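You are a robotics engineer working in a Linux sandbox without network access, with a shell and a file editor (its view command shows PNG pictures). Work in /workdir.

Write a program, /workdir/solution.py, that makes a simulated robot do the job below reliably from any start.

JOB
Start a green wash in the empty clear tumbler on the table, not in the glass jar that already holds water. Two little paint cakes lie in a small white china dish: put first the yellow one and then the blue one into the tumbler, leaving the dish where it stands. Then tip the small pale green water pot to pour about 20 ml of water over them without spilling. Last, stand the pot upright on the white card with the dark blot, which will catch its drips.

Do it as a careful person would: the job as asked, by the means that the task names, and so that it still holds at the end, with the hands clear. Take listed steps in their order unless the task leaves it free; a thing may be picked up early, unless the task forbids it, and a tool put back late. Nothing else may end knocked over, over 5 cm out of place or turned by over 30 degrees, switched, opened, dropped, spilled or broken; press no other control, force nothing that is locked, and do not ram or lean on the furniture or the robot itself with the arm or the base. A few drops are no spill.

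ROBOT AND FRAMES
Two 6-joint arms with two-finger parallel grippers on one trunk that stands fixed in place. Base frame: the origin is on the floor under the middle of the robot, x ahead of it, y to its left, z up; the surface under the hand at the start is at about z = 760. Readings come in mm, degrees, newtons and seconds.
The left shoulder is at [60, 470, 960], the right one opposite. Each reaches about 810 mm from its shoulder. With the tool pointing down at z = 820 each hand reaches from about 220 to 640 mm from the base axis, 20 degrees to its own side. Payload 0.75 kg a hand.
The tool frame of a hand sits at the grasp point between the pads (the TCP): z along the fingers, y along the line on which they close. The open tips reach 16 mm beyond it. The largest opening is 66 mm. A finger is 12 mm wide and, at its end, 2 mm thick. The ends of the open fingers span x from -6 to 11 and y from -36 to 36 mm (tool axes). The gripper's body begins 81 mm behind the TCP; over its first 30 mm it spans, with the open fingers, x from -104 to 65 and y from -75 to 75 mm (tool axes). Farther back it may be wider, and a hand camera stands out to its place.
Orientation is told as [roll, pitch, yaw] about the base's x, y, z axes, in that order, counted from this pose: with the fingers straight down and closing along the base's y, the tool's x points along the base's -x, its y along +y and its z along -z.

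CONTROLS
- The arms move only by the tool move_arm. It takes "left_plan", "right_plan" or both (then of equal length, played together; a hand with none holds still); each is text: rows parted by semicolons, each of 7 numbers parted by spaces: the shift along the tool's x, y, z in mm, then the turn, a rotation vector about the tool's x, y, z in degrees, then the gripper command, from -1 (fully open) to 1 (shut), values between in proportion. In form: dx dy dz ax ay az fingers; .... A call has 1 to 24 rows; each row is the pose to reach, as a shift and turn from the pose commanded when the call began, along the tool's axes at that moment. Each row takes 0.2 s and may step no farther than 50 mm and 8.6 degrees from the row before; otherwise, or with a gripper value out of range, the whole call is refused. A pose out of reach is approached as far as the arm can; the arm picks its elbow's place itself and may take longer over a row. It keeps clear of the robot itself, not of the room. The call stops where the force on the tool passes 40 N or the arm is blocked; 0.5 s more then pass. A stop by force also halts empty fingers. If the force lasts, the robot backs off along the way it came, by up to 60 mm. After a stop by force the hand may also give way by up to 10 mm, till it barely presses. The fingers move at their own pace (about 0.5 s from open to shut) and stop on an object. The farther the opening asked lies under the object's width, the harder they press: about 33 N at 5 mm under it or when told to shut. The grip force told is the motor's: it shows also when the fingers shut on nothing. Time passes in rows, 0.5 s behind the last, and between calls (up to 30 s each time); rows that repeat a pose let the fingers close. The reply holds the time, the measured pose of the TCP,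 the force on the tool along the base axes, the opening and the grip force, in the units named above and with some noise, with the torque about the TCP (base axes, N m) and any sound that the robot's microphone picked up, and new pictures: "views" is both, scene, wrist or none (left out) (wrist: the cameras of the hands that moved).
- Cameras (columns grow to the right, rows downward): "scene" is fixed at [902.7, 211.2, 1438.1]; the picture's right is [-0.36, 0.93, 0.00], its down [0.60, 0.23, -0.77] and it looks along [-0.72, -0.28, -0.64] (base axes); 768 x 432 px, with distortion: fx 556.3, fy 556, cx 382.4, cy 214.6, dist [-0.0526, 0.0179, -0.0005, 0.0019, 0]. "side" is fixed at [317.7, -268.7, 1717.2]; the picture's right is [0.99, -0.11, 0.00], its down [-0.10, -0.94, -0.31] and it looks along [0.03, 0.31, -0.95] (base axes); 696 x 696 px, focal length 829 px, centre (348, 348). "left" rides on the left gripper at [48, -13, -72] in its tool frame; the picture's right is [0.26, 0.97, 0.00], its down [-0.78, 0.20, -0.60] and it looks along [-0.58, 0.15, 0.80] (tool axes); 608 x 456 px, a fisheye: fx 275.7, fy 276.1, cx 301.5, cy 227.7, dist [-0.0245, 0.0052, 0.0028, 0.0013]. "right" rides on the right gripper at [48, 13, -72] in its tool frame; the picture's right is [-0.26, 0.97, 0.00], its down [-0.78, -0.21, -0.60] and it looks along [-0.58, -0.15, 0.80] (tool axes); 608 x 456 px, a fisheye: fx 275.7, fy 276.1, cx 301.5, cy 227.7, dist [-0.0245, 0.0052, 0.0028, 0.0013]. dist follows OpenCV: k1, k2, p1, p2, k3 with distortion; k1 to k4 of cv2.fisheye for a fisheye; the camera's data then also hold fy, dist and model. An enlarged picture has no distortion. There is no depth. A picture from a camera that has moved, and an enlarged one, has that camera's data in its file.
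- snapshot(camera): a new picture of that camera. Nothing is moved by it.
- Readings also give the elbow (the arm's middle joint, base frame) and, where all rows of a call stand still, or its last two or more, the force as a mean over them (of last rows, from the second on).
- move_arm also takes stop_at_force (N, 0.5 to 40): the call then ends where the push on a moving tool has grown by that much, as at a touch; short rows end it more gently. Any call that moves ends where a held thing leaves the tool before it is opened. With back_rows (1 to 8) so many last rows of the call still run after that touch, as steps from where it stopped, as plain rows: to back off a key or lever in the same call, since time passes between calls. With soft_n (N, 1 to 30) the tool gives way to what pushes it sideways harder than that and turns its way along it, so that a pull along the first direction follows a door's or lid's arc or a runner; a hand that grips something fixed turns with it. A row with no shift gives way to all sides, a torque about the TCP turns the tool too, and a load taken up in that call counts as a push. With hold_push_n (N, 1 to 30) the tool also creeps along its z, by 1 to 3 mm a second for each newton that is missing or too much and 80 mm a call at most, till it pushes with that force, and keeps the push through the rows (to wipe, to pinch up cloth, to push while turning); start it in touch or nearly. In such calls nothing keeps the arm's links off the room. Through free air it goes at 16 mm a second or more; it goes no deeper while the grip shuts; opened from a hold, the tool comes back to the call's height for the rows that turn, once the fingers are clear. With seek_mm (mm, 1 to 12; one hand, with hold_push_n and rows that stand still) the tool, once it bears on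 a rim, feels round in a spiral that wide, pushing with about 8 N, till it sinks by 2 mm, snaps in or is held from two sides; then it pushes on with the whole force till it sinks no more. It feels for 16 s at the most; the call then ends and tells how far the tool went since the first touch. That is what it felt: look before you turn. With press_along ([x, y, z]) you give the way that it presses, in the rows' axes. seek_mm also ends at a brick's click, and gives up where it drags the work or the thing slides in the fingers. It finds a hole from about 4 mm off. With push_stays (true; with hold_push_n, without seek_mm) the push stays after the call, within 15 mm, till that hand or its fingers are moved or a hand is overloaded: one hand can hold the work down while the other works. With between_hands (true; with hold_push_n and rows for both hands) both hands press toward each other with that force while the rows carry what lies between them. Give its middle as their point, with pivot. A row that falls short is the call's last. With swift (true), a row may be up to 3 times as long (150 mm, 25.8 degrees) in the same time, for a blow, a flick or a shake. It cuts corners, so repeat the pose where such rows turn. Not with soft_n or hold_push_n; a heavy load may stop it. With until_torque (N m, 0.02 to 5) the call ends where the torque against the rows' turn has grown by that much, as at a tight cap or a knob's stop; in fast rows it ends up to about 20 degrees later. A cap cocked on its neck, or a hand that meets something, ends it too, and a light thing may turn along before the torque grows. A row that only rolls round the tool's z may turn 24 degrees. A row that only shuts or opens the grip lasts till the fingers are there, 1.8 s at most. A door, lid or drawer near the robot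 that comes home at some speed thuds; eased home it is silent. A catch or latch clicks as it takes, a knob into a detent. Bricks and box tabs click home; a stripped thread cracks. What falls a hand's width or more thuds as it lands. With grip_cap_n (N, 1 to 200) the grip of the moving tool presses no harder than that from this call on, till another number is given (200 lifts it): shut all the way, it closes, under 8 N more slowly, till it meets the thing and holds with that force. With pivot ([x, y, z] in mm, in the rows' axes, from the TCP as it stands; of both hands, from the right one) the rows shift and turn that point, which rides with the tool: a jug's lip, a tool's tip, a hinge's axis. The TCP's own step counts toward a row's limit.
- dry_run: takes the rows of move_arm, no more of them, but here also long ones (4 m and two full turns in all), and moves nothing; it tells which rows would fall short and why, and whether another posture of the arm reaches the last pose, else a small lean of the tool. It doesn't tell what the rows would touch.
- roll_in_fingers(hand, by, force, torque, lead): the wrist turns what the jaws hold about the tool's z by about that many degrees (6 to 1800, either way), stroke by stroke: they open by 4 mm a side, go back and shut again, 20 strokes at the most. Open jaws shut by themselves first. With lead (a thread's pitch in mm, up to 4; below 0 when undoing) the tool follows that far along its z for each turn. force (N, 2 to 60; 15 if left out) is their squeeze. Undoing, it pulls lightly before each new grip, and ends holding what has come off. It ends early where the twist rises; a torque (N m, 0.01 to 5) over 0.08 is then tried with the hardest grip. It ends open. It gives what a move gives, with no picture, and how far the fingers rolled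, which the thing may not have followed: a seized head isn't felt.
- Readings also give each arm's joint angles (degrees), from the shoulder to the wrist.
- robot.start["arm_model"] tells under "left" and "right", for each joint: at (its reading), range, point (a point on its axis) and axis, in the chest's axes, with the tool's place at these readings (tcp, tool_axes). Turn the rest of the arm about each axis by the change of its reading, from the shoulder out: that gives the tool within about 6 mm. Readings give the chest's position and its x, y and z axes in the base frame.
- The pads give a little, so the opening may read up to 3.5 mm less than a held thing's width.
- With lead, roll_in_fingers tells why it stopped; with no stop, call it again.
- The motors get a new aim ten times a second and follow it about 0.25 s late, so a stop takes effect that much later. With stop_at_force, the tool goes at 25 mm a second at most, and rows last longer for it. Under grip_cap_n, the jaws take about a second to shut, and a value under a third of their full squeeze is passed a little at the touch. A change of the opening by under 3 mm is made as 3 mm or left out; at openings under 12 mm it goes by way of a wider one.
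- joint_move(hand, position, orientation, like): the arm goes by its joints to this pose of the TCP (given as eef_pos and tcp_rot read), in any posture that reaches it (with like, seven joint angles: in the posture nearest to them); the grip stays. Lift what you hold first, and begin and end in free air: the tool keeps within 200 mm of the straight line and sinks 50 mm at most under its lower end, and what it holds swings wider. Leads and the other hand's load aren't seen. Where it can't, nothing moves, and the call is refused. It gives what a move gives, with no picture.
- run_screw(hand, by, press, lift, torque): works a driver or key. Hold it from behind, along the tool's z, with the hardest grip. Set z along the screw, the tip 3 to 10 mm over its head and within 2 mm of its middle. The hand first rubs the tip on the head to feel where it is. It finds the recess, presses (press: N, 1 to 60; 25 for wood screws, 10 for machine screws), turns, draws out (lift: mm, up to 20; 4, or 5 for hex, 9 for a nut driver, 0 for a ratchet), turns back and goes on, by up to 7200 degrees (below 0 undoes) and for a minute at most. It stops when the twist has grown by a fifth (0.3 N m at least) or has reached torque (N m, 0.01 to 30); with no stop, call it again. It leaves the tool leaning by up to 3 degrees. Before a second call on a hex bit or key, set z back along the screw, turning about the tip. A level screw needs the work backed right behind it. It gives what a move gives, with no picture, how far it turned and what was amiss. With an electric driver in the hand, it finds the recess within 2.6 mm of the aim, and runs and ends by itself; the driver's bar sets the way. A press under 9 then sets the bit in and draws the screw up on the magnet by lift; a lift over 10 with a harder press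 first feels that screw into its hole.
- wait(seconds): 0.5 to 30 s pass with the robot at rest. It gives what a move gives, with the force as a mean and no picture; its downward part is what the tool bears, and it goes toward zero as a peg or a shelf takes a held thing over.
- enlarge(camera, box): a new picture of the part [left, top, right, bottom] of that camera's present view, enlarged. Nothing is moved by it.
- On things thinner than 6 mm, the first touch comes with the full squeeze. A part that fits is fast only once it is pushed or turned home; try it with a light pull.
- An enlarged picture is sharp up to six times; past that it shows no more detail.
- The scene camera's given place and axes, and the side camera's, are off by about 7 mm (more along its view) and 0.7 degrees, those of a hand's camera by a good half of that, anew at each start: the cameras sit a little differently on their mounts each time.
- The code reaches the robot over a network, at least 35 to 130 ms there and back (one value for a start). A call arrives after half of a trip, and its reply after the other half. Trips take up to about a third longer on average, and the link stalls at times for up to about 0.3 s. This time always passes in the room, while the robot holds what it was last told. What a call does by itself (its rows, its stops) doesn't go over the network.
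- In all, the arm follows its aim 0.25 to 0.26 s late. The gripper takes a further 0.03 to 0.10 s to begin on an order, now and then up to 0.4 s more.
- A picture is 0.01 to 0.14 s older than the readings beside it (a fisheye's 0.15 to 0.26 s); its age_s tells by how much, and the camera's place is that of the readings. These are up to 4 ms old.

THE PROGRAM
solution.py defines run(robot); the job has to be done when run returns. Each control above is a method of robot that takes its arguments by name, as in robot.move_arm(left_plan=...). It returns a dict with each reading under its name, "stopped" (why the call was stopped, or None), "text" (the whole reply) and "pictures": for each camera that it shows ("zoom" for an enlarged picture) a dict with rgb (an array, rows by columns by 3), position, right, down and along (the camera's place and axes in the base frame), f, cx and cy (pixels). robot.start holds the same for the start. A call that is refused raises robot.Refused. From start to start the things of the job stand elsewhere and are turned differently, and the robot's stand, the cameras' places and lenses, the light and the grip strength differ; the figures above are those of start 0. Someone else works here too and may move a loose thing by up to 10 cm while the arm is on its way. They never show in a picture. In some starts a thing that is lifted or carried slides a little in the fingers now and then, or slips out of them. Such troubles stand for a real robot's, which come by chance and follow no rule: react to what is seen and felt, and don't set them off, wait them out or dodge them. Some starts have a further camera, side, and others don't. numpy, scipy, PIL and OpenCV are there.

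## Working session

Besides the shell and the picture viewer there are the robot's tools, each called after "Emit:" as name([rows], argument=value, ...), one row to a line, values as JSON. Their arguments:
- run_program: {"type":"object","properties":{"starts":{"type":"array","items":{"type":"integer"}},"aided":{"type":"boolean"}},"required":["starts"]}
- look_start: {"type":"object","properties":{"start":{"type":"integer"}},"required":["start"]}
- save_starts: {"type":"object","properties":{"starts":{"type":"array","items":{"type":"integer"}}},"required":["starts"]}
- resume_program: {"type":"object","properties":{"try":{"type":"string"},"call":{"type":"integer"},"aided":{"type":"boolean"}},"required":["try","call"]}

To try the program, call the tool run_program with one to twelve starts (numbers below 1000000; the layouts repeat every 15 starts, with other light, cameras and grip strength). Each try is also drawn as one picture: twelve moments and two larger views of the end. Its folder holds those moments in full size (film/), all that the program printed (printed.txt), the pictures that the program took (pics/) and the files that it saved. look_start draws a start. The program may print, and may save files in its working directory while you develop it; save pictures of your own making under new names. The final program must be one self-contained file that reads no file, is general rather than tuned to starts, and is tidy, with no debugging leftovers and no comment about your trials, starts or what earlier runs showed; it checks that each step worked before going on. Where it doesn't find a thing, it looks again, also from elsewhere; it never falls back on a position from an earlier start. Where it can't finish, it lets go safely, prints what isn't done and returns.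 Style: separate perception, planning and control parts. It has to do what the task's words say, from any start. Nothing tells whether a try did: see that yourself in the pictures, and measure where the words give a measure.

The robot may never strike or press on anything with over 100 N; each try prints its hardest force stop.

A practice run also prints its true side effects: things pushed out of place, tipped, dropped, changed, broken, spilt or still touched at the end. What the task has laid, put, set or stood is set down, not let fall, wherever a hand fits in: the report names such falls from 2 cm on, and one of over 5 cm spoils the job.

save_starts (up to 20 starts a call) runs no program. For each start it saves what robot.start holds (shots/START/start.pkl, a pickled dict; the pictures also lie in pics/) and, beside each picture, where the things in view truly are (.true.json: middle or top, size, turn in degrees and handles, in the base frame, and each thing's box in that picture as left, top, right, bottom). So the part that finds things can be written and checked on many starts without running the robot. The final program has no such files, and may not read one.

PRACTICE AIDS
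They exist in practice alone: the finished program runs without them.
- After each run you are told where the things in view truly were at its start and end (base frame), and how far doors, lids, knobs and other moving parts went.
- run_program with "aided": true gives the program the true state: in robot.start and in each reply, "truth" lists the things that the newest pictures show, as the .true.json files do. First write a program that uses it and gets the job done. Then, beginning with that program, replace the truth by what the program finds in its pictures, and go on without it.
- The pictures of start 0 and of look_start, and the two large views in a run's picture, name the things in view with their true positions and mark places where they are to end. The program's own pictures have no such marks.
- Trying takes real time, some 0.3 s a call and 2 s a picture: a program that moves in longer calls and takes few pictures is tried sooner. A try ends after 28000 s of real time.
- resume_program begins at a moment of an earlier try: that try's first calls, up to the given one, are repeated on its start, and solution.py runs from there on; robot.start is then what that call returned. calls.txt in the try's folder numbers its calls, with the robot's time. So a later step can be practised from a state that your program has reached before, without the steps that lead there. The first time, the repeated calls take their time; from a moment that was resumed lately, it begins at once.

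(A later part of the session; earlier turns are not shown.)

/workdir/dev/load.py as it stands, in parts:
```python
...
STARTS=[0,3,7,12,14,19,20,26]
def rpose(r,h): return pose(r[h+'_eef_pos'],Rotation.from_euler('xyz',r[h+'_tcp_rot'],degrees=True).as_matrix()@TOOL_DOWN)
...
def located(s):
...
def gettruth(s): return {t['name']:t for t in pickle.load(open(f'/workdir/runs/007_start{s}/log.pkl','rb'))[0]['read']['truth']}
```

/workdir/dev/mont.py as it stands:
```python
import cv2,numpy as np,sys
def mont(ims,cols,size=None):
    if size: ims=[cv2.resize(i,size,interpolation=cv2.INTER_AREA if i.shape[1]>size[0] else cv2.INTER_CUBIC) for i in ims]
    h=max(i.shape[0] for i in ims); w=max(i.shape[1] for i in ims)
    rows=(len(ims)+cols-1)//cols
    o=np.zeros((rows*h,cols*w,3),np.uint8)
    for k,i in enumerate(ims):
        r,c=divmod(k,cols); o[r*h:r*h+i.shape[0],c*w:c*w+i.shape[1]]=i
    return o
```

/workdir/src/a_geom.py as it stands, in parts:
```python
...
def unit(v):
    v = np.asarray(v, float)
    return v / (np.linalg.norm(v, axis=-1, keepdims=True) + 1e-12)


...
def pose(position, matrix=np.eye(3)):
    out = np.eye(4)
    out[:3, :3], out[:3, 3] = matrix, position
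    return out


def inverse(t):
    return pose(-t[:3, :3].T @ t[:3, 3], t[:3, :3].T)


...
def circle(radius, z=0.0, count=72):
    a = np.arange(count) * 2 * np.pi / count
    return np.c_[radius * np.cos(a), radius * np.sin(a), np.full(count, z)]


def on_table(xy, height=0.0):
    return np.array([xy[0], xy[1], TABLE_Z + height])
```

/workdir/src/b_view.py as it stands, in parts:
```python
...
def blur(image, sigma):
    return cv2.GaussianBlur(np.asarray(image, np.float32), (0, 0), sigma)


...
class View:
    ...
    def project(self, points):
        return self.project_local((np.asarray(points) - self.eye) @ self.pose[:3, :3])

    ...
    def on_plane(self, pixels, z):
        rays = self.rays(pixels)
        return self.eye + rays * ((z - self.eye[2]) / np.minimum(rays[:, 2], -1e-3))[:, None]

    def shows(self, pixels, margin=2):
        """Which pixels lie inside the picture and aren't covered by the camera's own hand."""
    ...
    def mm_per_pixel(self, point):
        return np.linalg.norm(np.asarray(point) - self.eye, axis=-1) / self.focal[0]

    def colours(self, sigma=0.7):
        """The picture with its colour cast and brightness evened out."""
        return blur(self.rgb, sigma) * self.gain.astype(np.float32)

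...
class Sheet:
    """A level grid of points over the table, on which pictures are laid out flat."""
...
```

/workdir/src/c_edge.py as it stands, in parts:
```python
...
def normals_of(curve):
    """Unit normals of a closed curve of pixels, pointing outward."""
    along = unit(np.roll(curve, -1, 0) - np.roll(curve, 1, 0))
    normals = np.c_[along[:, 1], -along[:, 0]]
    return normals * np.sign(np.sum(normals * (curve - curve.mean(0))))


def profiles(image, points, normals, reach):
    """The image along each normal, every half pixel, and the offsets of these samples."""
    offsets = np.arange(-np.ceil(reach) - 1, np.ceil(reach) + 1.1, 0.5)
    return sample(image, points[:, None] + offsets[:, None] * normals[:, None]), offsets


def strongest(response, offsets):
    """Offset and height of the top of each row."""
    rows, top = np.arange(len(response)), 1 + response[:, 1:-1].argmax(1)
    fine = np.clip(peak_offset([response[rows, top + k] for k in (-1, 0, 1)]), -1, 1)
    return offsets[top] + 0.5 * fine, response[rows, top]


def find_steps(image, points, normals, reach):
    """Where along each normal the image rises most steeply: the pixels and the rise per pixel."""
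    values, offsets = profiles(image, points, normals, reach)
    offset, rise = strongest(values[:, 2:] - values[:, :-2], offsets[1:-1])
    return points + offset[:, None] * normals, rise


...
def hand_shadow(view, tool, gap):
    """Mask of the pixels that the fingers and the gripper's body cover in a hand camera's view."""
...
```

```bash
cd /workdir; cat dev/base.py dev/kin.py dev/load.py dev/e5.py mk.sh
```

```text
import numpy as np, cv2, pickle
from scipy.spatial.transform import Rotation as Rot
DOWN=np.diag([-1.0,1.0,-1.0])
def rot(axis,deg): 
    a=np.asarray(axis,float); return Rot.from_rotvec(a/np.linalg.norm(a)*np.radians(deg)).as_matrix()
def pose(p,R):
    T=np.eye(4);T[:3,:3]=R;T[:3,3]=p;return T
def inv(T): return np.linalg.inv(T)
def rv(R): return np.degrees(Rot.from_matrix(R).as_rotvec())
def read_pose(r,h): return pose(r[h+'_eef_pos'],Rot.from_euler('xyz',r[h+'_tcp_rot'],degrees=True).as_matrix()@DOWN)
def slant(az,tilt,spin=0):
    """tool pointing down, leaning out toward azimuth az by tilt, spun about own z"""
    return rot([0,0,1],az)@rot([0,1,0],-tilt)@DOWN@rot([0,0,1],spin)
class Cam:
    def __init__(s,d):
        s.d=d; s.rgb=d.get('rgb'); R=np.array([d['right'],d['down'],d['along']],float).T
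        u,_,v=np.linalg.svd(R); s.T=pose(d['position'],u@v)
        s.K=np.array([[d['f'],0,d['cx']],[0,d.get('fy',d['f']),d['cy']],[0,0,1.]]); s.model=d.get('model'); s.dist=np.array(d.get('dist',[0]*5),float)
    def proj_cam(s,P):
        x,y,z=P[...,0],P[...,1],P[...,2]; k=s.dist
        if s.model=='fisheye':
            r=np.hypot(x,y)+1e-9; t=np.arctan2(r,z); t2=t*t
            g=t*(1+t2*(k[0]+t2*(k[1]+t2*(k[2]+t2*k[3]))))/r; a,b=x*g,y*g
        else:
            z=np.where(z>1e-6,z,1e-6); a,b=x/z,y/z
            if s.model=='radial':
                r2=np.minimum(a*a+b*b,4); g=1+r2*(k[0]+r2*(k[1]+r2*k[4]))
                a,b=a*g+2*k[2]*a*b+k[3]*(r2+2*a*a), b*g+k[2]*(r2+2*b*b)+2*k[3]*a*b
        return np.stack([s.K[0,0]*a+s.K[0,2],s.K[1,1]*b+s.K[1,2]],-1)
    def proj(s,P): return s.proj_cam((np.asarray(P,float)-s.T[:3,3])@s.T[:3,:3])
    def rays_cam(s,px):
        px=np.asarray(px,float).reshape(-1,1,2)
        if s.model=='fisheye':
            a=(px[:,0]-s.K[:2,2])/np.diag(s.K)[:2]; d=np.linalg.norm(a,axis=1)+1e-12; t=d.copy(); k=s.dist
            for _ in range(8):
                t2=t*t; t=d/(1+t2*(k[0]+t2*(k[1]+t2*(k[2]+t2*k[3]))))
            return np.c_[a/d[:,None]*np.sin(t)[:,None],np.cos(t)]
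        a=cv2.undistortPoints(px,s.K,s.dist)[:,0]; v=np.c_[a,np.ones(len(a))]
        return v/np.linalg.norm(v,axis=1)[:,None]
    def rays(s,px): return s.rays_cam(px)@s.T[:3,:3].T
    def on_plane(s,px,z):
        d=s.rays(px); return s.T[:3,3]+d*((z-s.T[2,3])/d[:,2])[:,None]
class Hand:
    def __init__(s,robot,h):
        s.robot=robot;s.h=h;s.r=robot.start;s.cmd=read_pose(s.r,h);s.g=1-2*s.r[h+'_finger_gap']/66
        s.g=float(np.clip(s.g,-1,1))
    @property
    def now(s): return read_pose(s.r,s.h)
    def play(s,Ts,**kw):
        for i in range(0,len(Ts),24):
            ch=Ts[i:i+24]; rows=[]
            for T in ch:
                D=inv(s.cmd)@T; rows.append(' '.join('%.3f'%v for v in [*D[:3,3],*rv(D[:3,:3]),s.g]))
            k=dict(kw)
            if i+24<len(Ts): k.pop('views',None)
            s.r=s.robot.move_arm(**{s.h+'_plan':';'.join(rows)},**k); s.cmd=ch[-1]
            if s.r['stopped']: print('STOP',s.r['stopped']); break
        return s.r
    def line(s,T,mm=40,deg=7,hold=1,**kw):
        A=s.cmd; w=rv(A[:3,:3].T@T[:3,:3]); n=int(max(1,np.ceil(np.linalg.norm(T[:3,3]-A[:3,3])/mm),np.ceil(np.linalg.norm(w)/deg)))
        Ts=[pose(A[:3,3]+(T[:3,3]-A[:3,3])*t,A[:3,:3]@Rot.from_rotvec(np.radians(w)*t).as_matrix()) for t in np.arange(1,n+1)/n]
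        return s.play(Ts+[T]*hold,**kw)
    def err(s,T):
        N=s.now; return T[:3,3]-N[:3,3], rv(T[:3,:3]@N[:3,:3].T)
    def go(s,T,n=2,tag='',**kw):
        s.line(T,**kw)
        for i in range(n+1):
            e,w=s.err(T); print(' ',tag,i,'err',e.round(1),w.round(1),'F',s.r[s.h+'_wrist_force'],'q',s.r[s.h+'_joint angles'])
            if i<n: s.line(pose(s.cmd[:3,3]+e,Rot.from_rotvec(np.radians(w)).as_matrix()@s.cmd[:3,:3]))
    def grip(s,gap,**kw):
        s.g=float(np.clip(1-2*gap/66,-1,1)); return s.play([s.cmd]*3,**kw)
LOG=[]
def keep(tag,r,cam=None,hand=None):
    for c,p in r['pictures'].items():
        LOG.append(dict(tag=tag,cam=cam or c,zoom=c=='zoom',pic=p,read={k:v for k,v in (hand.r if hand else r).items() if k not in('pictures','text')}))
def dump(): pickle.dump(LOG,open('log.pkl','wb'))
def snap(robot,c,tag,hand=None):
    r=robot.snapshot(camera=c); keep(tag,r,c,hand); return Cam(r['pictures'][c])
def zoom(robot,c,box,tag,hand=None):
    r=robot.enlarge(camera=c,box=[int(round(v)) for v in box]); keep(tag,r,c,hand); return Cam(r['pictures']['zoom'])
def zoom_at(robot,c,cam,P,half,tag,hand=None):
    u=cam.proj(P); h,w=cam.rgb.shape[:2]
    return zoom(robot,c,[max(0,u[0]-half),max(0,u[1]-half),min(w,u[0]+half),min(h,u[1]+half)],tag,hand)
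def truth(r): return {t['name'].split()[-1] if 'cake' not in t['name'] else t['name'].split()[1]:np.array(t['centre']) for t in r['truth'] if 'centre' in t and t['name']!='trial card'}
class Chain:
    """six joints: waist, shoulder, elbow, forearm roll, wrist pitch, wrist roll"""
    def __init__(s,model,chest=(0,0,960)):
        k=[0,1,3,4,5,6]
        at=np.array(model['at'])[k]; s.range=np.array(model['range'],float)[k]
        pts=np.array(model['point'],float)[k]+chest; ax=np.array(model['axis'],float)[k]; ax/=np.linalg.norm(ax,axis=1)[:,None]
        u,_,v=np.linalg.svd(np.array(model['tool_axes']).T)
        s.pts,s.ax,s.tool=pts,ax,pose(np.array(model['tcp'])+chest,u@v)
        Ts=s.links(-at)
        s.pts=np.array([T[:3,:3]@p+T[:3,3] for T,p in zip(Ts,pts)]); s.ax=np.array([T[:3,:3]@a for T,a in zip(Ts,ax)]); s.tool=Ts[-1]@s.tool
    def links(s,q):
        T=np.eye(4);out=[]
        for p,a,t in zip(s.pts,s.ax,q):
            R=rot(a,t); T=T@pose(p-R@p,R); out.append(T)
        return out
    def fk(s,q): return s.links(q)[-1]@s.tool
    def jac(s,q):
        Ts=s.links(q); tip=(Ts[-1]@s.tool)[:3,3]; J=np.zeros((6,6))
        for i,T in enumerate(Ts):
            a=T[:3,:3]@s.ax[i]; p=T[:3,:3]@s.pts[i]+T[:3,3]
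            J[:3,i]=np.cross(a,tip-p)*np.pi/180; J[3:,i]=a
        return J
    def ik(s,T,q):
        q=np.array(q,float)
        for _ in range(60):
            F=s.fk(q); e=np.r_[T[:3,3]-F[:3,3],rv(T[:3,:3]@F[:3,:3].T)]
            if np.abs(e).max()<1e-3: return q
            J=s.jac(q); W=np.array([1,1,1,3,3,3.]); J=J*W[:,None]
            d=np.linalg.solve(J.T@J+1e-3*np.eye(6),J.T@(e*W)); q+=d*min(1,15/np.abs(d).max())
        return None
def qread(r,h): return np.array(r[h+'_joint angles'])[[0,1,3,4,5,6]]
class JHand(Hand):
    def __init__(s,robot,h):
        Hand.__init__(s,robot,h); s.ch=Chain(robot.start['arm_model'][h],robot.start['chest position']); s.qc=s.q
    @property
    def q(s): return s.ch.ik(s.now,qread(s.r,s.h))
    def jline(s,q,mm=40,deg=7,hold=1,**kw):
        q=np.array(q,float)
        for n in range(1,200):
            Ts=[s.ch.fk(s.qc+(q-s.qc)*t) for t in np.arange(1,n+1)/n]
            D=[inv(a)@b for a,b in zip([s.cmd]+Ts,Ts)]
            if all(np.linalg.norm(d[:3,3])<mm and np.linalg.norm(rv(d[:3,:3]))<deg for d in D): break
        s.qc=q; return s.play(Ts+[Ts[-1]]*hold,**kw)
    def to(s,T,seed=None,**kw):
        q=s.ch.ik(T,s.qc if seed is None else seed); return s.jline(q,**kw)
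import sys,time,pickle,glob,os
sys.path.insert(0,'/workdir/dev')
from mont import mont
for _f in sorted(glob.glob('/workdir/src/*.py')): exec(compile(open(_f).read(),_f,'exec'))
np.set_printoptions(suppress=True,precision=2,linewidth=200)
STARTS=[0,3,7,12,14,19,20,26]
def rpose(r,h): return pose(r[h+'_eef_pos'],Rotation.from_euler('xyz',r[h+'_tcp_rot'],degrees=True).as_matrix()@TOOL_DOWN)
def getlog(s):
    L=pickle.load(open(f'/workdir/runs/007_start{s}/log.pkl','rb'))
    for l in L: l['v']=View(l['pic'])
    return L
def located(s):
    f=f'/workdir/v/loc{s}.pkl'; L=getlog(s)
    if not os.path.exists(f):
        for l in L:
            if not l['zoom']: l['v'].balance()
        t=time.time()
        hands=[[l['v'] for l in L if l['cam']==h and l['tag'] in('survey','start')][::-1] for h in('left','right')]
        M,placed=map_table([l['v'] for l in L if l['tag']=='clear'],hands); print(s,'map',len(placed),'of',6+sum(l['tag']=='clear' for l in L),round(time.time()-t,1))
        for k,l in enumerate(L):
            v=l['v']
            if l['tag'].endswith('w'):
                ref=hands[l['cam']=='right'][0]; v.pose=v.told@inverse(ref.told)@ref.pose
                t=time.time();ok=M.locate(v); ok or print('   ',l['tag'],ok,getattr(v,'info',0),round(time.time()-t,1))
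            if l['zoom']: p=L[k-1]['v']; v.pose=p.pose@inverse(p.told)@v.told; v.gain=p.gain
        pickle.dump([(l['v'].pose,l['v'].gain) for l in L],open(f,'wb'))
    for l,(p,g) in zip(L,pickle.load(open(f,'rb'))): l['v'].pose=p; l['v'].gain=g
    return L
def gettruth(s): return {t['name']:t for t in pickle.load(open(f'/workdir/runs/007_start{s}/log.pkl','rb'))[0]['read']['truth']}
def run(robot):
    L=JHand(robot,'left');R=JHand(robot,'right')
    keep('start',robot.start)
    t=truth(robot.start); tr={x['name']:x for x in robot.start['truth']}
    def look(H,P,tilt=0,spin=0,daz=0,tag='p',views='wrist'):
        sg=1 if H.h=='left' else -1
        az=np.degrees(np.arctan2(P[1]-470*sg,P[0]-60)); rad=np.hypot(P[1]-470*sg,P[0]-60)
        tilt=max(tilt,np.degrees(np.arcsin(np.clip((rad-560)/200,0,1))))
        H.to(pose(P,slant(az+daz,tilt,spin)),seed=[-az*sg,20,80,0,60,0],views=views); keep(tag,H.r)
        for x in H.r['truth']: tr[x['name']]=x
        t.update(truth(H.r))
    look(L,[330,300,1060],tag='survey');look(R,[330,-270,1060],tag='survey')
    look(L,[400,170,940],tag='survey');look(R,[400,-140,940],tag='survey')
    look(R,[260,-480,1060],views='none');look(L,[260,480,1060],views='none')
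    sc=snap(robot,'scene','clear')
    if 'side' in robot.start['pictures']: snap(robot,'side','clear')
    D=t['dish']*[1,1,0];G=t['glass']*[1,1,0];P=t['pot']*[1,1,0];C=t['card']*[1,1,0]
    look(L,D+[0,0,900],tag='dishw');zoom_at(robot,'left',Cam(L.r['pictures']['left']),t['dish'],90,'dish',L)
    look(L,D+[0,0,890],spin=-60,tag='dishw');zoom_at(robot,'left',Cam(L.r['pictures']['left']),t['dish'],90,'dish',L)
    look(L,G+[0,0,910],tag='glassw');zoom_at(robot,'left',Cam(L.r['pictures']['left']),t['glass']+[0,0,30],130,'glass',L)
    look(L,[260,480,1060],views='none')
    H=R if P[1]<50 else L
    look(H,P+[0,0,900],tilt=10,tag='potw');zoom_at(robot,H.h,Cam(H.r['pictures'][H.h]),t['pot']+[0,0,10],75,'pot',H)
    look(H,P+[0,0,900],tilt=40,tag='potw');zoom_at(robot,H.h,Cam(H.r['pictures'][H.h]),t['pot']+[0,0,10],85,'pot',H)
    look(H,C+[0,0,920],tilt=20,tag='cardw')
    dump(); pickle.dump((tr,robot.start['arm_model']),open('truth.pkl','wb'))
#!/bin/bash
cd /workdir; cat "$@" > solution.py
```

View /workdir/start0/pics/000_scene.png

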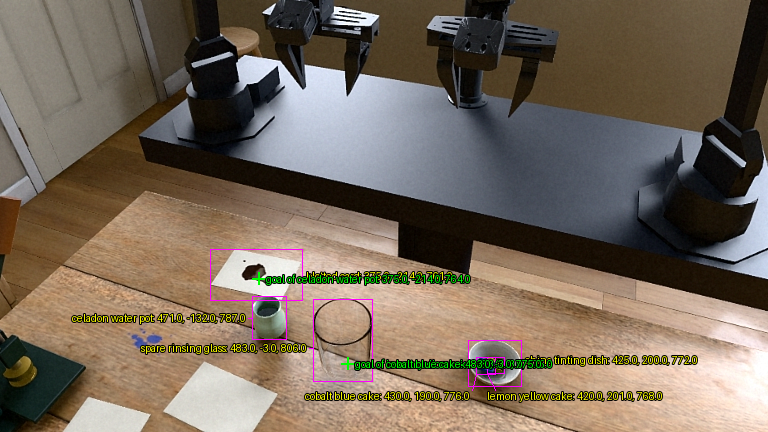

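```bash
cd /workdir; cat > v/t1.py <<'E'
exec(open('/workdir/dev/load.py').read())
L=located(0)
ims=[l['v'].rgb for l in L if l['tag'] in('dish','glass','pot','cardw','glassw','potw')]
print([l['tag'] for l in L])
m=mont(ims,3,(520,520)); print(type(m))
cv2.imwrite('v/a.png',np.asarray(m)[...,::-1])
for k,v in gettruth(0).items(): print(k,{a:b for a,b in v.items() if a not in('name','box')})
E
cat dev/mont.py; python v/t1.py
```

```text
import cv2,numpy as np,sys
def mont(ims,cols,size=None):
    if size: ims=[cv2.resize(i,size,interpolation=cv2.INTER_AREA if i.shape[1]>size[0] else cv2.INTER_CUBIC) for i in ims]
    h=max(i.shape[0] for i in ims); w=max(i.shape[1] for i in ims)
    rows=(len(ims)+cols-1)//cols
    o=np.zeros((rows*h,cols*w,3),np.uint8)
    for k,i in enumerate(ims):
        r,c=divmod(k,cols); o[r*h:r*h+i.shape[0],c*w:c*w+i.shape[1]]=i
    return o
['start', 'start', 'start', 'start', 'survey', 'survey', 'survey', 'survey', 'clear', 'clear', 'dishw', 'dish', 'dishw', 'dish', 'glassw', 'glass', 'potw', 'pot', 'potw', 'pot', 'cardw']
<class 'numpy.ndarray'>
lemon yellow cake {'centre': [420.0, 201.0, 768.0], 'size': [24.0, 16.0, 8.0], 'yaw': -90.0, 'tilt': 0, 'foot_top_z': [764.0, 772.0]}
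spare rinsing glass {'centre': [483.0, -3.0, 806.0], 'size': [80.0, 78.0, 92.0], 'yaw': 97.0, 'tilt': 0, 'foot_top_z': [760.0, 852.0]}
cobalt blue cake {'centre': [430.0, 190.0, 776.0], 'size': [24.0, 16.0, 8.0], 'yaw': -92.0, 'tilt': 10, 'foot_top_z': [770.0, 781.0]}
celadon water pot {'centre': [471.0, -132.0, 787.0], 'size': [48.0, 47.0, 55.0], 'yaw': 164.0, 'tilt': 0, 'foot_top_z': [760.0, 815.0]}
blotted card {'centre': [375.0, -214.0, 761.0], 'size': [127.0, 89.0, 2.0], 'yaw': 96.0, 'tilt': 0, 'foot_top_z': [760.0, 761.0]}
china tinting dish {'centre': [425.0, 200.0, 772.0], 'size': [74.0, 72.0, 25.0], 'yaw': -90.0, 'tilt': 0, 'foot_top_z': [760.0, 785.0]}
```

View /workdir/v/a.png

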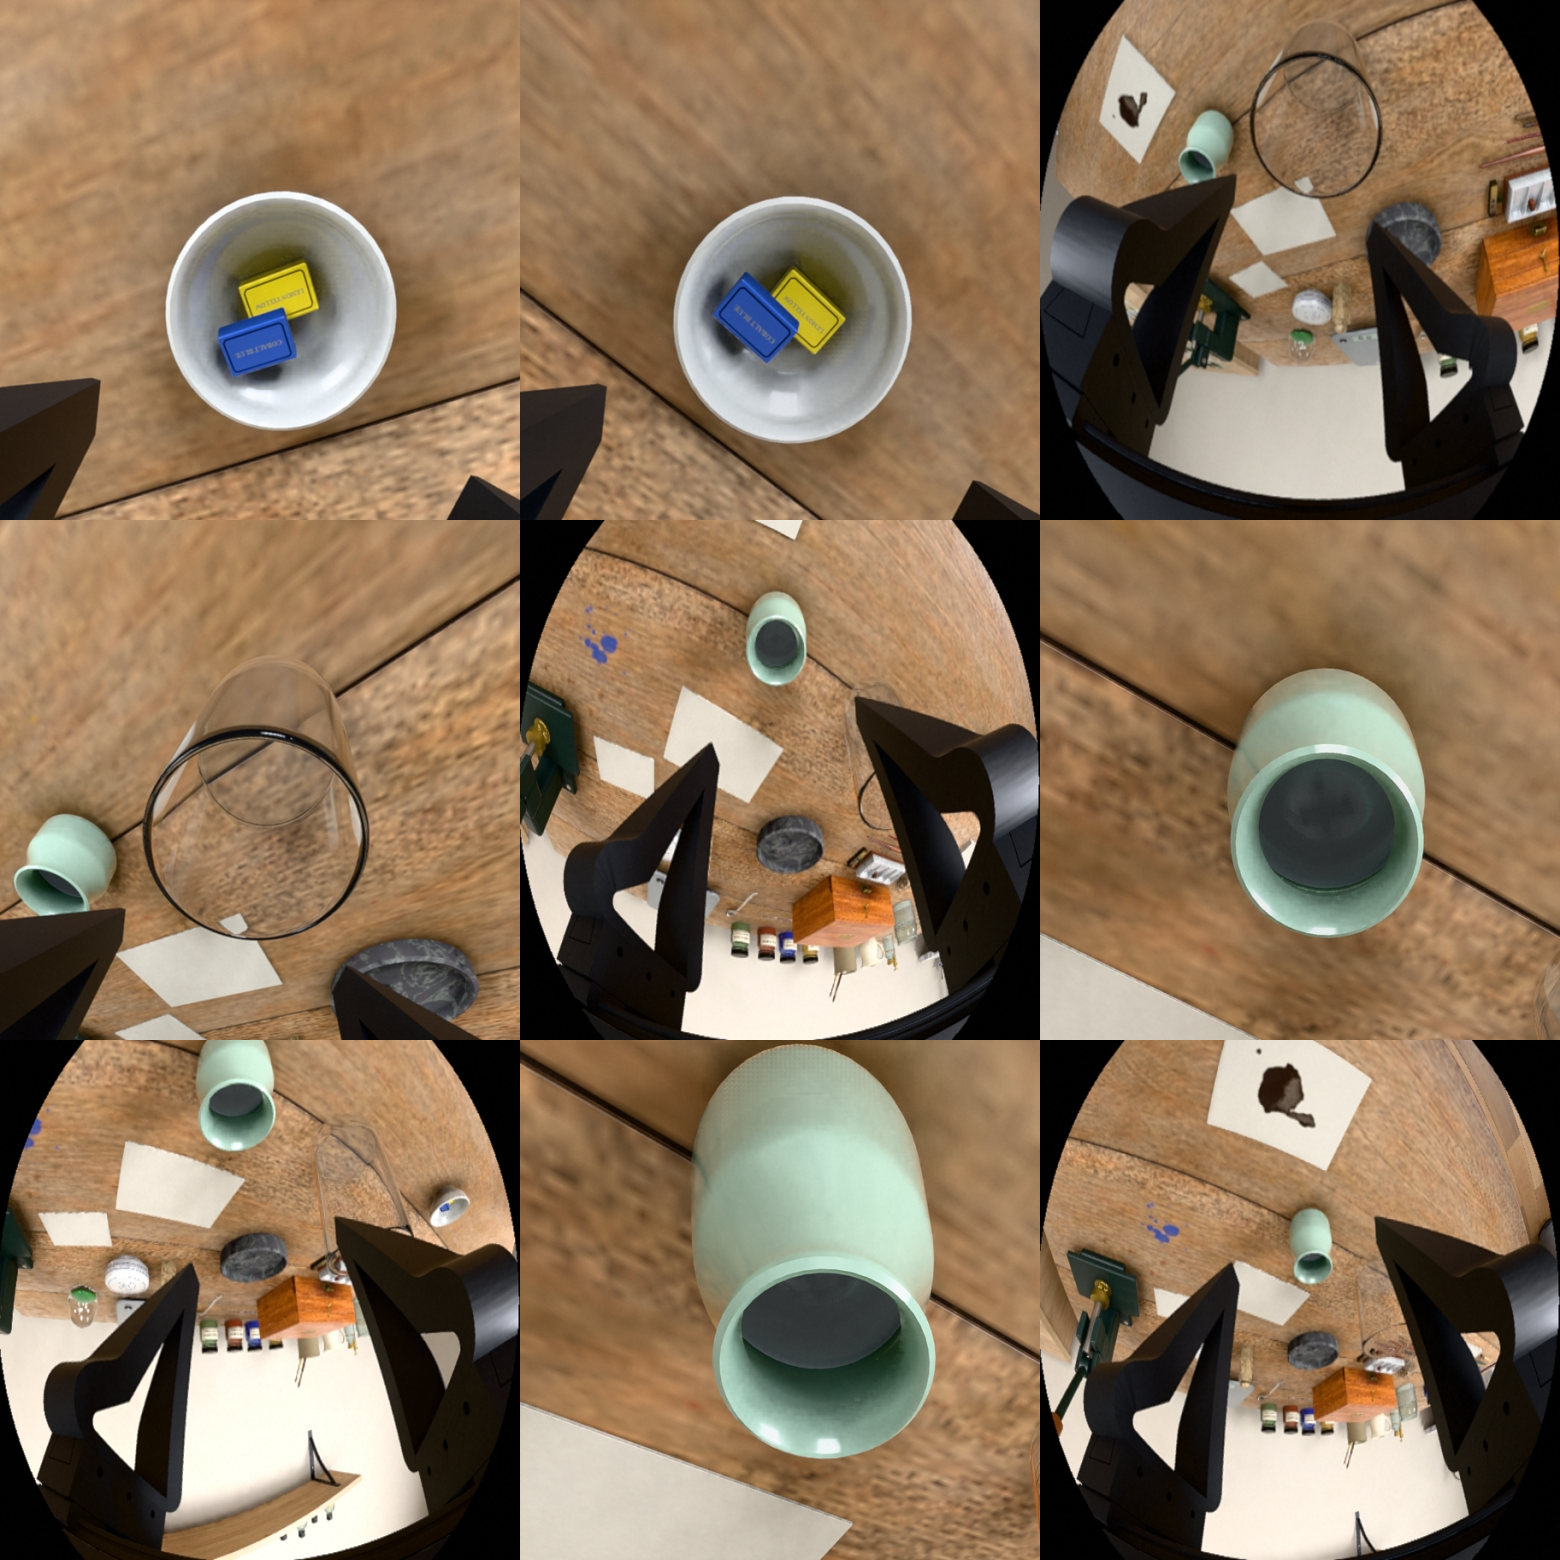

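```bash
cd /workdir; cat > v/t2.py <<'E'
exec(open('/workdir/dev/load.py').read())
def lc(c): c=np.asarray(c,float)+4; return np.array([np.log(c[1]/c[0]),np.log(c[2]/c[1]),c.max()])
out={}
for s in STARTS:
    L=located(s)
    for l in L:
        if l['tag'] not in('survey','clear','dishw','potw','cardw') : continue
        v=l['v']; T={t['name']:t for t in (l['read'].get('truth') or gettruth(s).values())}; T={**gettruth(s),**T}
        im=v.colours()
        def at(P):
            u=v.project(np.array(P,float))
            if not v.shows(u): return
            return im[int(round(u[1])),int(round(u[0]))]
        pc=np.array(T['celadon water pot']['centre']); d=unit((v.eye-pc)*[1,1,0])
        for n,P in dict(yellow=np.add(T['lemon yellow cake']['centre'],[-2,6,4]),blue=np.add(T['cobalt blue cake']['centre'],[2,0,4]),dish=np.add(T['china tinting dish']['centre'],[0,28,3]),
            card=np.add(T['blotted card']['centre'],[28,45,0]),blot=T['blotted card']['centre'],pot=pc+d*23+[0,0,5],water=pc+[0,0,27]).items():
            c=at(P)
            if c is not None: out.setdefault(n,[]).append(lc(c))
for n,a in out.items():
    a=np.array(a); a=a[a[:,2]>40] if n not in('blot','water') else a; print(n,len(a)); print(np.percentile(a,[5,20,50,80,95],axis=0).T)
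E
python v/t2.py
```

```text
yellow 61
[[ -0.24  -0.15  -0.14  -0.13  -0.12]
 [ -1.73  -1.58  -1.33  -0.92  -0.2 ]
 [ 53.34 180.48 210.1  216.74 224.8 ]]
blue 62
[[ -0.28   0.25   0.39   0.59   0.67]
 [ -0.26   0.47   0.56   0.66   0.71]
 [ 52.17 142.73 156.69 162.62 170.77]]
dish 61
[[ -0.08  -0.05  -0.04  -0.04  -0.02]
 [ -0.14  -0.09  -0.06  -0.04  -0.02]
 [ 63.38 154.92 168.32 178.33 188.19]]
card 51
[[ -0.26  -0.15  -0.08  -0.07  -0.05]
 [ -0.28  -0.19  -0.11  -0.09  -0.06]
 [ 66.49 202.3  241.99 254.28 264.74]]
blot 64
[[ -0.43  -0.32  -0.22  -0.19  -0.03]
 [ -0.65  -0.37  -0.24  -0.19   0.02]
 [ 28.68  60.38  91.85 108.97 117.07]]
pot 59
[[ -0.05   0.05   0.09   0.11   0.12]
 [ -0.34  -0.18  -0.14  -0.12  -0.1 ]
 [ 97.56 172.07 196.7  216.97 233.76]]
water 79
[[-0.38  0.03  0.1   0.34  0.48]
 [-0.56 -0.22 -0.1  -0.02  0.12]
 [24.85 41.07 54.91 67.28 95.81]]
```

```bash
cd /workdir; cat > src/d_things.py <<'E'
# ======================================================================================
# Perception: where the things stand
# ======================================================================================

DISH_RADIUS, DISH_HEIGHT = 36.7, 24.6
TUMBLER_RADIUS, TUMBLER_HEIGHT = 38.7, 91.0
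POT_RADIUS, POT_HEIGHT, LIP_RADIUS = 24.0, 55.0, 19.0
CARD_SIZE = np.array([127.0, 89.0])


def ramp(values, zero, one):
    return np.clip((values - zero) / (one - zero), 0, 1)


def tints(view, sigma=0.7):
    """For each pixel: green against red, blue against green (both as logarithms) and brightness."""
    r, g, b = np.moveaxis(view.colours(sigma) + 4, -1, 0)
    return np.log(g / r), np.log(b / g), np.maximum(g, b)


def whiteness(view):
    green, blue, light = tints(view)
    return (ramp(green, -0.22, -0.14) * ramp(green, 0.07, 0.02) * ramp(blue, -0.28, -0.19)
            * ramp(blue, 0.25, 0.15) * ramp(light, 90, 120))


def celadon(view):
    green, blue, light = tints(view)
    return (ramp(green, -0.01, 0.05) * ramp(green, 0.32, 0.22) * ramp(blue, -0.35, -0.25)
            * ramp(blue, 0.03, -0.03) * ramp(light, 90, 130))


def paint(view, colour):
    """How much each pixel looks like the yellow or the blue cake."""
    green, blue, light = tints(view)
    if colour == "yellow":
        return ramp(blue, -0.6, -1.0) * ramp(green, -0.32, -0.22) * ramp(light, 70, 120)
    return ramp(blue, 0.15, 0.4) * ramp(green, 0.05, 0.2) * ramp(light, 45, 85)


def annulus(inner, outer):
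    size = int(outer) + 2
    away = np.hypot(*(np.indices((2 * size + 1,) * 2) - size))
    weights = ramp(away, inner - 0.5, inner + 0.5) * ramp(away, outer + 0.5, outer - 0.5)
    return (weights / weights.sum()).astype(np.float32)


def mean_over(flat, seen, kernel):
    """Mean of a laid-out image under the kernel, and the share of the kernel that is seen."""
    share = cv2.filter2D(seen.astype(np.float32), -1, kernel, borderType=cv2.BORDER_CONSTANT)
    total = cv2.filter2D((flat * seen).astype(np.float32), -1, kernel, borderType=cv2.BORDER_CONSTANT)
    return total / np.maximum(share, 0.05), share


def dish_score(view, sheet):
    """A white disc at the rim's height with no white round it."""
    white, seen = sheet.lay(view, whiteness(view), TABLE_Z + DISH_HEIGHT)
    rim, share = mean_over(white, seen, annulus(27, 35))
    score = rim - mean_over(white, seen, annulus(40, 50))[0]
    for colour in ("yellow", "blue"):
        flat, _ = sheet.lay(view, paint(view, colour), TABLE_Z + 15)
        score += 0.25 * ramp(mean_over(flat, seen, annulus(0, 28))[0], 0, 0.04)
    return score, share


def tumbler_score(view, sheet):
    """A thin dark ring at the rim's height."""
    grey, seen = sheet.lay(view, np.log(view.rgb.mean(2, dtype=np.float32) + 10), TABLE_Z + TUMBLER_HEIGHT)
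    line = ramp(cv2.morphologyEx(blur(grey, 0.8), cv2.MORPH_BLACKHAT, np.ones((7, 7))), 0.1, 0.4)
    ring, share = mean_over(line, seen, annulus(TUMBLER_RADIUS - 1.5, TUMBLER_RADIUS + 1.5))
    beside = [mean_over(line, seen, annulus(TUMBLER_RADIUS + d - 2, TUMBLER_RADIUS + d + 2))[0] for d in (-7, 7)]
    return ring - np.maximum(*beside), share


def pot_score(view, sheet):
    """Pale green wherever the pot's body would be, and little of it farther out."""
    green, score = celadon(view), 0
    for height, radius in ((8, 18), (25, 22), (52, 18)):
        flat, seen = sheet.lay(view, green, TABLE_Z + height)
        body, share = mean_over(flat, seen, annulus(radius - 5, radius))
        score += (body - mean_over(flat, seen, annulus(radius + 8, radius + 30))[0]) / 3
    return score, share


def card_score(view, sheet):
    """A dark spot amid white."""
    white, seen = sheet.lay(view, whiteness(view), TABLE_Z + 1)
    light, _ = sheet.lay(view, tints(view)[2], TABLE_Z + 1)
    paper, share = mean_over(white, seen, annulus(30, 42))
    blot = mean_over(ramp(light, 130, 90) * (1 - white), seen, annulus(0, 22))[0]
    return ramp(paper, 0.5, 1.0) * ramp(blot, 0.0, 0.3), share


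def search(views, score, sheet):
    """The place on the sheet that the views together score best, and that score."""
    total, count = 0.0, 0.3
    for view in views:
        value, share = score(view, sheet)
        weight = ramp(share, 0.5, 0.9)
        total, count = total + value * weight, count + weight
    mean = total / count
    best = np.unravel_index(mean.argmax(), mean.shape)
    return sheet.xy[best], mean[best]
E
cat > v/t3.py <<'E'
exec(open('/workdir/dev/load.py').read())
N=dict(dish='china tinting dish',tumbler='spare rinsing glass',pot='celadon water pot',card='blotted card')
def second(views,score,sheet,xy):
    total, count = 0.0, 0.3
    for view in views:
        value, share = score(view, sheet); weight = ramp(share, 0.5, 0.9); total, count = total + value * weight, count + weight
    m=total/count; m[np.linalg.norm(sheet.xy-xy,axis=-1)<45]=-1; b=np.unravel_index(m.argmax(), m.shape); return sheet.xy[b],round(float(m[b]),2)
sheet=Sheet([220,-380],[680,480])
for s in STARTS:
    L=located(s); T=gettruth(s)
    for l in L:
        if l['tag']=='survey':
            for t in l['read'].get('truth',[]): T[t['name']]=t
        if l['cam'] in('left','right') and not l['zoom']:
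            v=l['v']; tool=v.pose@inverse(v.told)@rpose(l['read'],l['cam']); v.hidden=hand_shadow(v,tool,66)
    V=[l['v'] for l in L if l['tag'] in('survey','clear')]
    o=[]
    for k,n in N.items():
        t=time.time(); xy,sc=search(V,globals()[k+'_score'],sheet); o.append(f"{k} {(xy-T[n]['centre'][:2]).round(0)} {sc:.2f} 2nd {second(V,globals()[k+'_score'],sheet,xy)}")
    print(s,len(V),' | '.join(o),round(time.time()-t,1))
E
python v/t3.py
```

```text
0 6 dish [-2. -3.] 1.23 2nd (array([543., 454.]), 0.43) | tumbler [-2. -2.] 0.67 2nd (array([657., -10.]), 0.08) | pot [-4. -2.] 0.43 2nd (array([ 503., -107.]), 0.02) | card [-2.  4.] 0.93 2nd (array([430., 196.]), 0.24) 2.7
3 6 dish [-4. -1.] 1.31 2nd (array([611., 402.]), 0.5) | tumbler [-3. -1.] 0.53 2nd (array([ 621., -306.]), 0.08) | pot [-3.  2.] 0.44 2nd (array([478., 139.]), 0.02) | card [2. 0.] 0.94 2nd (array([658., 378.]), 0.47) 3.6
7 6 dish [2. 2.] 1.25 2nd (array([668., 247.]), 0.41) | tumbler [4. 3.] 0.49 2nd (array([ 259., -269.]), 0.05) | pot [2. 2.] 0.48 2nd (array([ 550., -141.]), 0.01) | card [1. 1.] 0.92 2nd (array([433., 201.]), 0.26) 3.0
12 6 dish [-3. -1.] 1.27 2nd (array([ 650., -310.]), 0.5) | tumbler [ 0. -1.] 0.69 2nd (array([639., 467.]), 0.08) | pot [-1. -3.] 0.53 2nd (array([502.,  -2.]), 0.04) | card [-5. -1.] 0.70 2nd (array([482., 143.]), 0.21) 2.6
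14 6 dish [-4.  0.] 1.24 2nd (array([614., 201.]), 0.53) | tumbler [-1.  1.] 0.59 2nd (array([340., 116.]), 0.07) | pot [-3. -1.] 0.55 2nd (array([671., 407.]), 0.04) | card [ 2. -3.] 0.93 2nd (array([664., 184.]), 0.55) 2.3
19 6 dish [-3. -3.] 1.20 2nd (array([610., 457.]), 0.36) | tumbler [-1. -2.] 0.56 2nd (array([235., 240.]), 0.07) | pot [-3. -2.] 0.48 2nd (array([ 549., -121.]), 0.03) | card [-3. -6.] 0.90 2nd (array([480., 197.]), 0.2) 2.9
20 6 dish [ 0. -2.] 1.28 2nd (array([603., 455.]), 0.43) | tumbler [ 2. -3.] 0.64 2nd (array([445.,  58.]), 0.07) | pot [-1. -2.] 0.46 2nd (array([543., -67.]), 0.02) | card [-2. -6.] 0.93 2nd (array([432., 197.]), 0.22) 3.3
26 6 dish [-2.  3.] 1.24 2nd (array([ 437., -221.]), 0.31) | tumbler [2. 2.] 0.60 2nd (array([236., 239.]), 0.09) | pot [0. 2.] 0.46 2nd (array([ 586., -197.]), 0.06) | card [ 7. -1.] 0.93 2nd (array([482., 148.]), 0.23) 2.8
```

```bash
cd /workdir; cat >> src/d_things.py <<'E'


def white_edge(view, pixels, normals, reach):
    """Where white china gives way to wood."""
    colours = view.colours()
    found, rise = find_steps(colours[..., 0] - 1.9 * colours[..., 2], pixels, normals, reach)
    return found, rise > 8


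def dark_line(view, pixels, normals, reach):
    """The middle of a dark line about 2 mm wide."""
    half = max(1.0, 1.2 / view.mm_per_pixel(view.on_plane(pixels[:1], TABLE_Z + TUMBLER_HEIGHT)[0]))
    grey = blur(np.log(view.rgb.mean(2) + 10), 0.7 * half)
    aside = int(round(4 * half))
    values, offsets = profiles(grey, pixels, normals, reach + aside / 2)
    depth = np.minimum(values[:, :-2 * aside], values[:, 2 * aside:]) - values[:, aside:-aside]
    offset, depth = strongest(depth, offsets[aside:-aside])
    return pixels + offset[:, None] * normals, depth > 0.08


def fit_rim(view, edge, xy, radius, height):
    """Centre of a level circle near xy, and the share of its length that the view bears out."""
    xy = np.array(xy, float)
    for reach in (8, 3, 1.5):
        pixels = view.project(circle(radius, count=120) + on_table(xy, height))
        pixel = view.mm_per_pixel(on_table(xy, height))
        found, clear = edge(view, pixels, normals_of(pixels), max(2, reach / pixel))
        points = view.on_plane(found, TABLE_Z + height)[clear & view.shows(pixels), :2]
        if len(points) < 20:
            return xy, 0.0
        fit = least_squares(lambda c: np.linalg.norm(points - c, axis=1) - radius, xy,
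                            loss="cauchy", f_scale=reach / 6)
        xy = fit.x
    view.info = points
    return xy, np.sum(np.abs(fit.fun) < max(0.8, pixel)) / len(pixels)
E
cat > v/t4.py <<'E'
exec(open('/workdir/dev/load.py').read())
def circ(p):
    f=least_squares(lambda c:np.linalg.norm(p-c[:2],axis=1)-c[2],np.r_[p.mean(0),38],loss='cauchy',f_scale=.2); return f.x,np.median(np.abs(f.fun))
for s in STARTS:
    L=located(s); T=gettruth(s); o=[]
    for l in L:
        v=l['v']
        if l['tag'] in('dish','glass','glassw','dishw'):
            for t in l['read'].get('truth',[]): T[t['name']]=t
            if l['tag'][0]=='d': n,e,r,h='china tinting dish',white_edge,DISH_RADIUS,DISH_HEIGHT
            else: n,e,r,h='spare rinsing glass',dark_line,TUMBLER_RADIUS,TUMBLER_HEIGHT
            v.info=None; xy,sup=fit_rim(v,e,T[n]['centre'][:2],r,h)
            if sup>.2: c,m=circ(v.info); o.append(f"{l['tag']} {(xy-T[n]['centre'][:2]).round(1)} {sup:.2f} r{c[2]:.2f} {m:.2f}")
    print(s,' | '.join(o))
E
python v/t4.py
```

```text
0 dishw [-0.9 -2. ] 1.00 r36.88 0.11 | dish [-0.8 -1.1] 1.00 r36.92 0.03 | dishw [-0.9 -2.1] 1.00 r36.90 0.09 | dish [-0.7 -2. ] 0.98 r36.87 0.03 | glassw [-1.8 -1.6] 0.98 r38.76 0.19 | glass [-1.5 -2.4] 0.97 r38.85 0.27
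3 dishw [-3.2 -0. ] 0.86 r37.08 0.10 | dish [-3.1  1.3] 0.69 r37.24 0.02 | dishw [-3.3 -0.1] 0.93 r37.05 0.10 | glassw [-2.5 -0.6] 0.86 r39.03 0.14 | glass [-2.2 -0.2] 0.91 r38.98 0.15
7 dishw [3.7 3. ] 1.00 r36.73 0.09 | dish [3.7 3.1] 0.94 r36.80 0.03 | dishw [3.8 2.8] 1.00 r36.76 0.11 | dish [4.  2.9] 0.91 r36.80 0.03 | glassw [3.9 3.3] 0.93 r38.49 0.24 | glass [4.  3.7] 0.93 r38.54 0.23
12 dishw [-0.5 -0.5] 1.00 r36.96 0.11 | dish [-0.4  0.2] 0.98 r37.09 0.03 | dishw [-0.4 -0.6] 1.00 r36.96 0.08 | dish [-0.5 -0.6] 1.00 r37.04 0.03 | glassw [ 0.3 -1.3] 0.97 r38.86 0.14 | glass [ 0.4 -1.5] 0.97 r38.99 0.12
14 glassw [-2.4  1. ] 0.57 r38.45 0.24 | glass [-1.7  0.5] 0.85 r38.52 0.21
19 dishw [-0.9 -1.5] 1.00 r36.76 0.08 | dish [-1.1 -0.8] 1.00 r36.97 0.03 | dishw [-0.8 -1.7] 1.00 r36.80 0.08 | dish [-0.6 -1.6] 1.00 r36.85 0.02 | glassw [-0.6 -1.5] 0.97 r38.59 0.26 | glass [-1.3 -0.7] 0.96 r38.41 0.21
20 dishw [ 1.9 -1.6] 1.00 r36.81 0.11 | dishw [ 1.8 -1.7] 1.00 r36.83 0.09 | glassw [ 1.5 -2.9] 0.48 r39.47 0.20 | glass [ 1.4 -1.8] 0.49 r39.56 0.20
26 dishw [-0.1  2.7] 0.68 r37.26 0.09 | dish [-0.1  3.8] 0.68 r37.36 0.03 | dishw [0.  2.6] 0.63 r37.27 0.07 | dish [-0.4  3.4] 0.72 r37.25 0.03 | glassw [2.  2.4] 0.47 r39.07 0.10 | glass [1.8 3.1] 0.68 r38.97 0.09
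```

```bash
cd /workdir
cat > v/t5.py <<'E'
exec(open('/workdir/dev/load.py').read())
ims=[]
for s in STARTS:
    L=located(s)
    for l in L:
        if l['tag']=='pot':
            v=l['v']; c=np.array(gettruth(s)['celadon water pot']['centre']); u=v.project(c+[0,0,12]); r=int(38/v.mm_per_pixel(c))
            ims.append(cv2.getRectSubPix(v.rgb,(2*r,2*r),tuple(map(float,u))))
cv2.imwrite('v/a.png',mont(ims,4,(350,350))[...,::-1])
L=pickle.load(open('runs/005_start0/log.pkl','rb')); print([(l['tag'],l['cam']) for l in L])
E
python v/t5.py
```

```text
[('start', 'scene'), ('start', 'right'), ('start', 'left'), ('start', 'side'), ('clear', 'scene'), ('clear', 'side'), ('sz', 'scene'), ('sz', 'scene'), ('sz', 'scene'), ('sz', 'scene'), ('p', 'left'), ('p', 'left'), ('p', 'left'), ('dish', 'left'), ('p', 'left'), ('dish', 'left'), ('p', 'left'), ('dish', 'left'), ('p', 'left'), ('p', 'left'), ('p', 'left'), ('glass', 'left'), ('p', 'left'), ('glass', 'left'), ('p', 'left'), ('p', 'right'), ('p', 'right'), ('p', 'right'), ('p', 'right'), ('pot', 'right'), ('p', 'right'), ('p', 'right'), ('p', 'right'), ('p', 'right'), ('p', 'right')]
```

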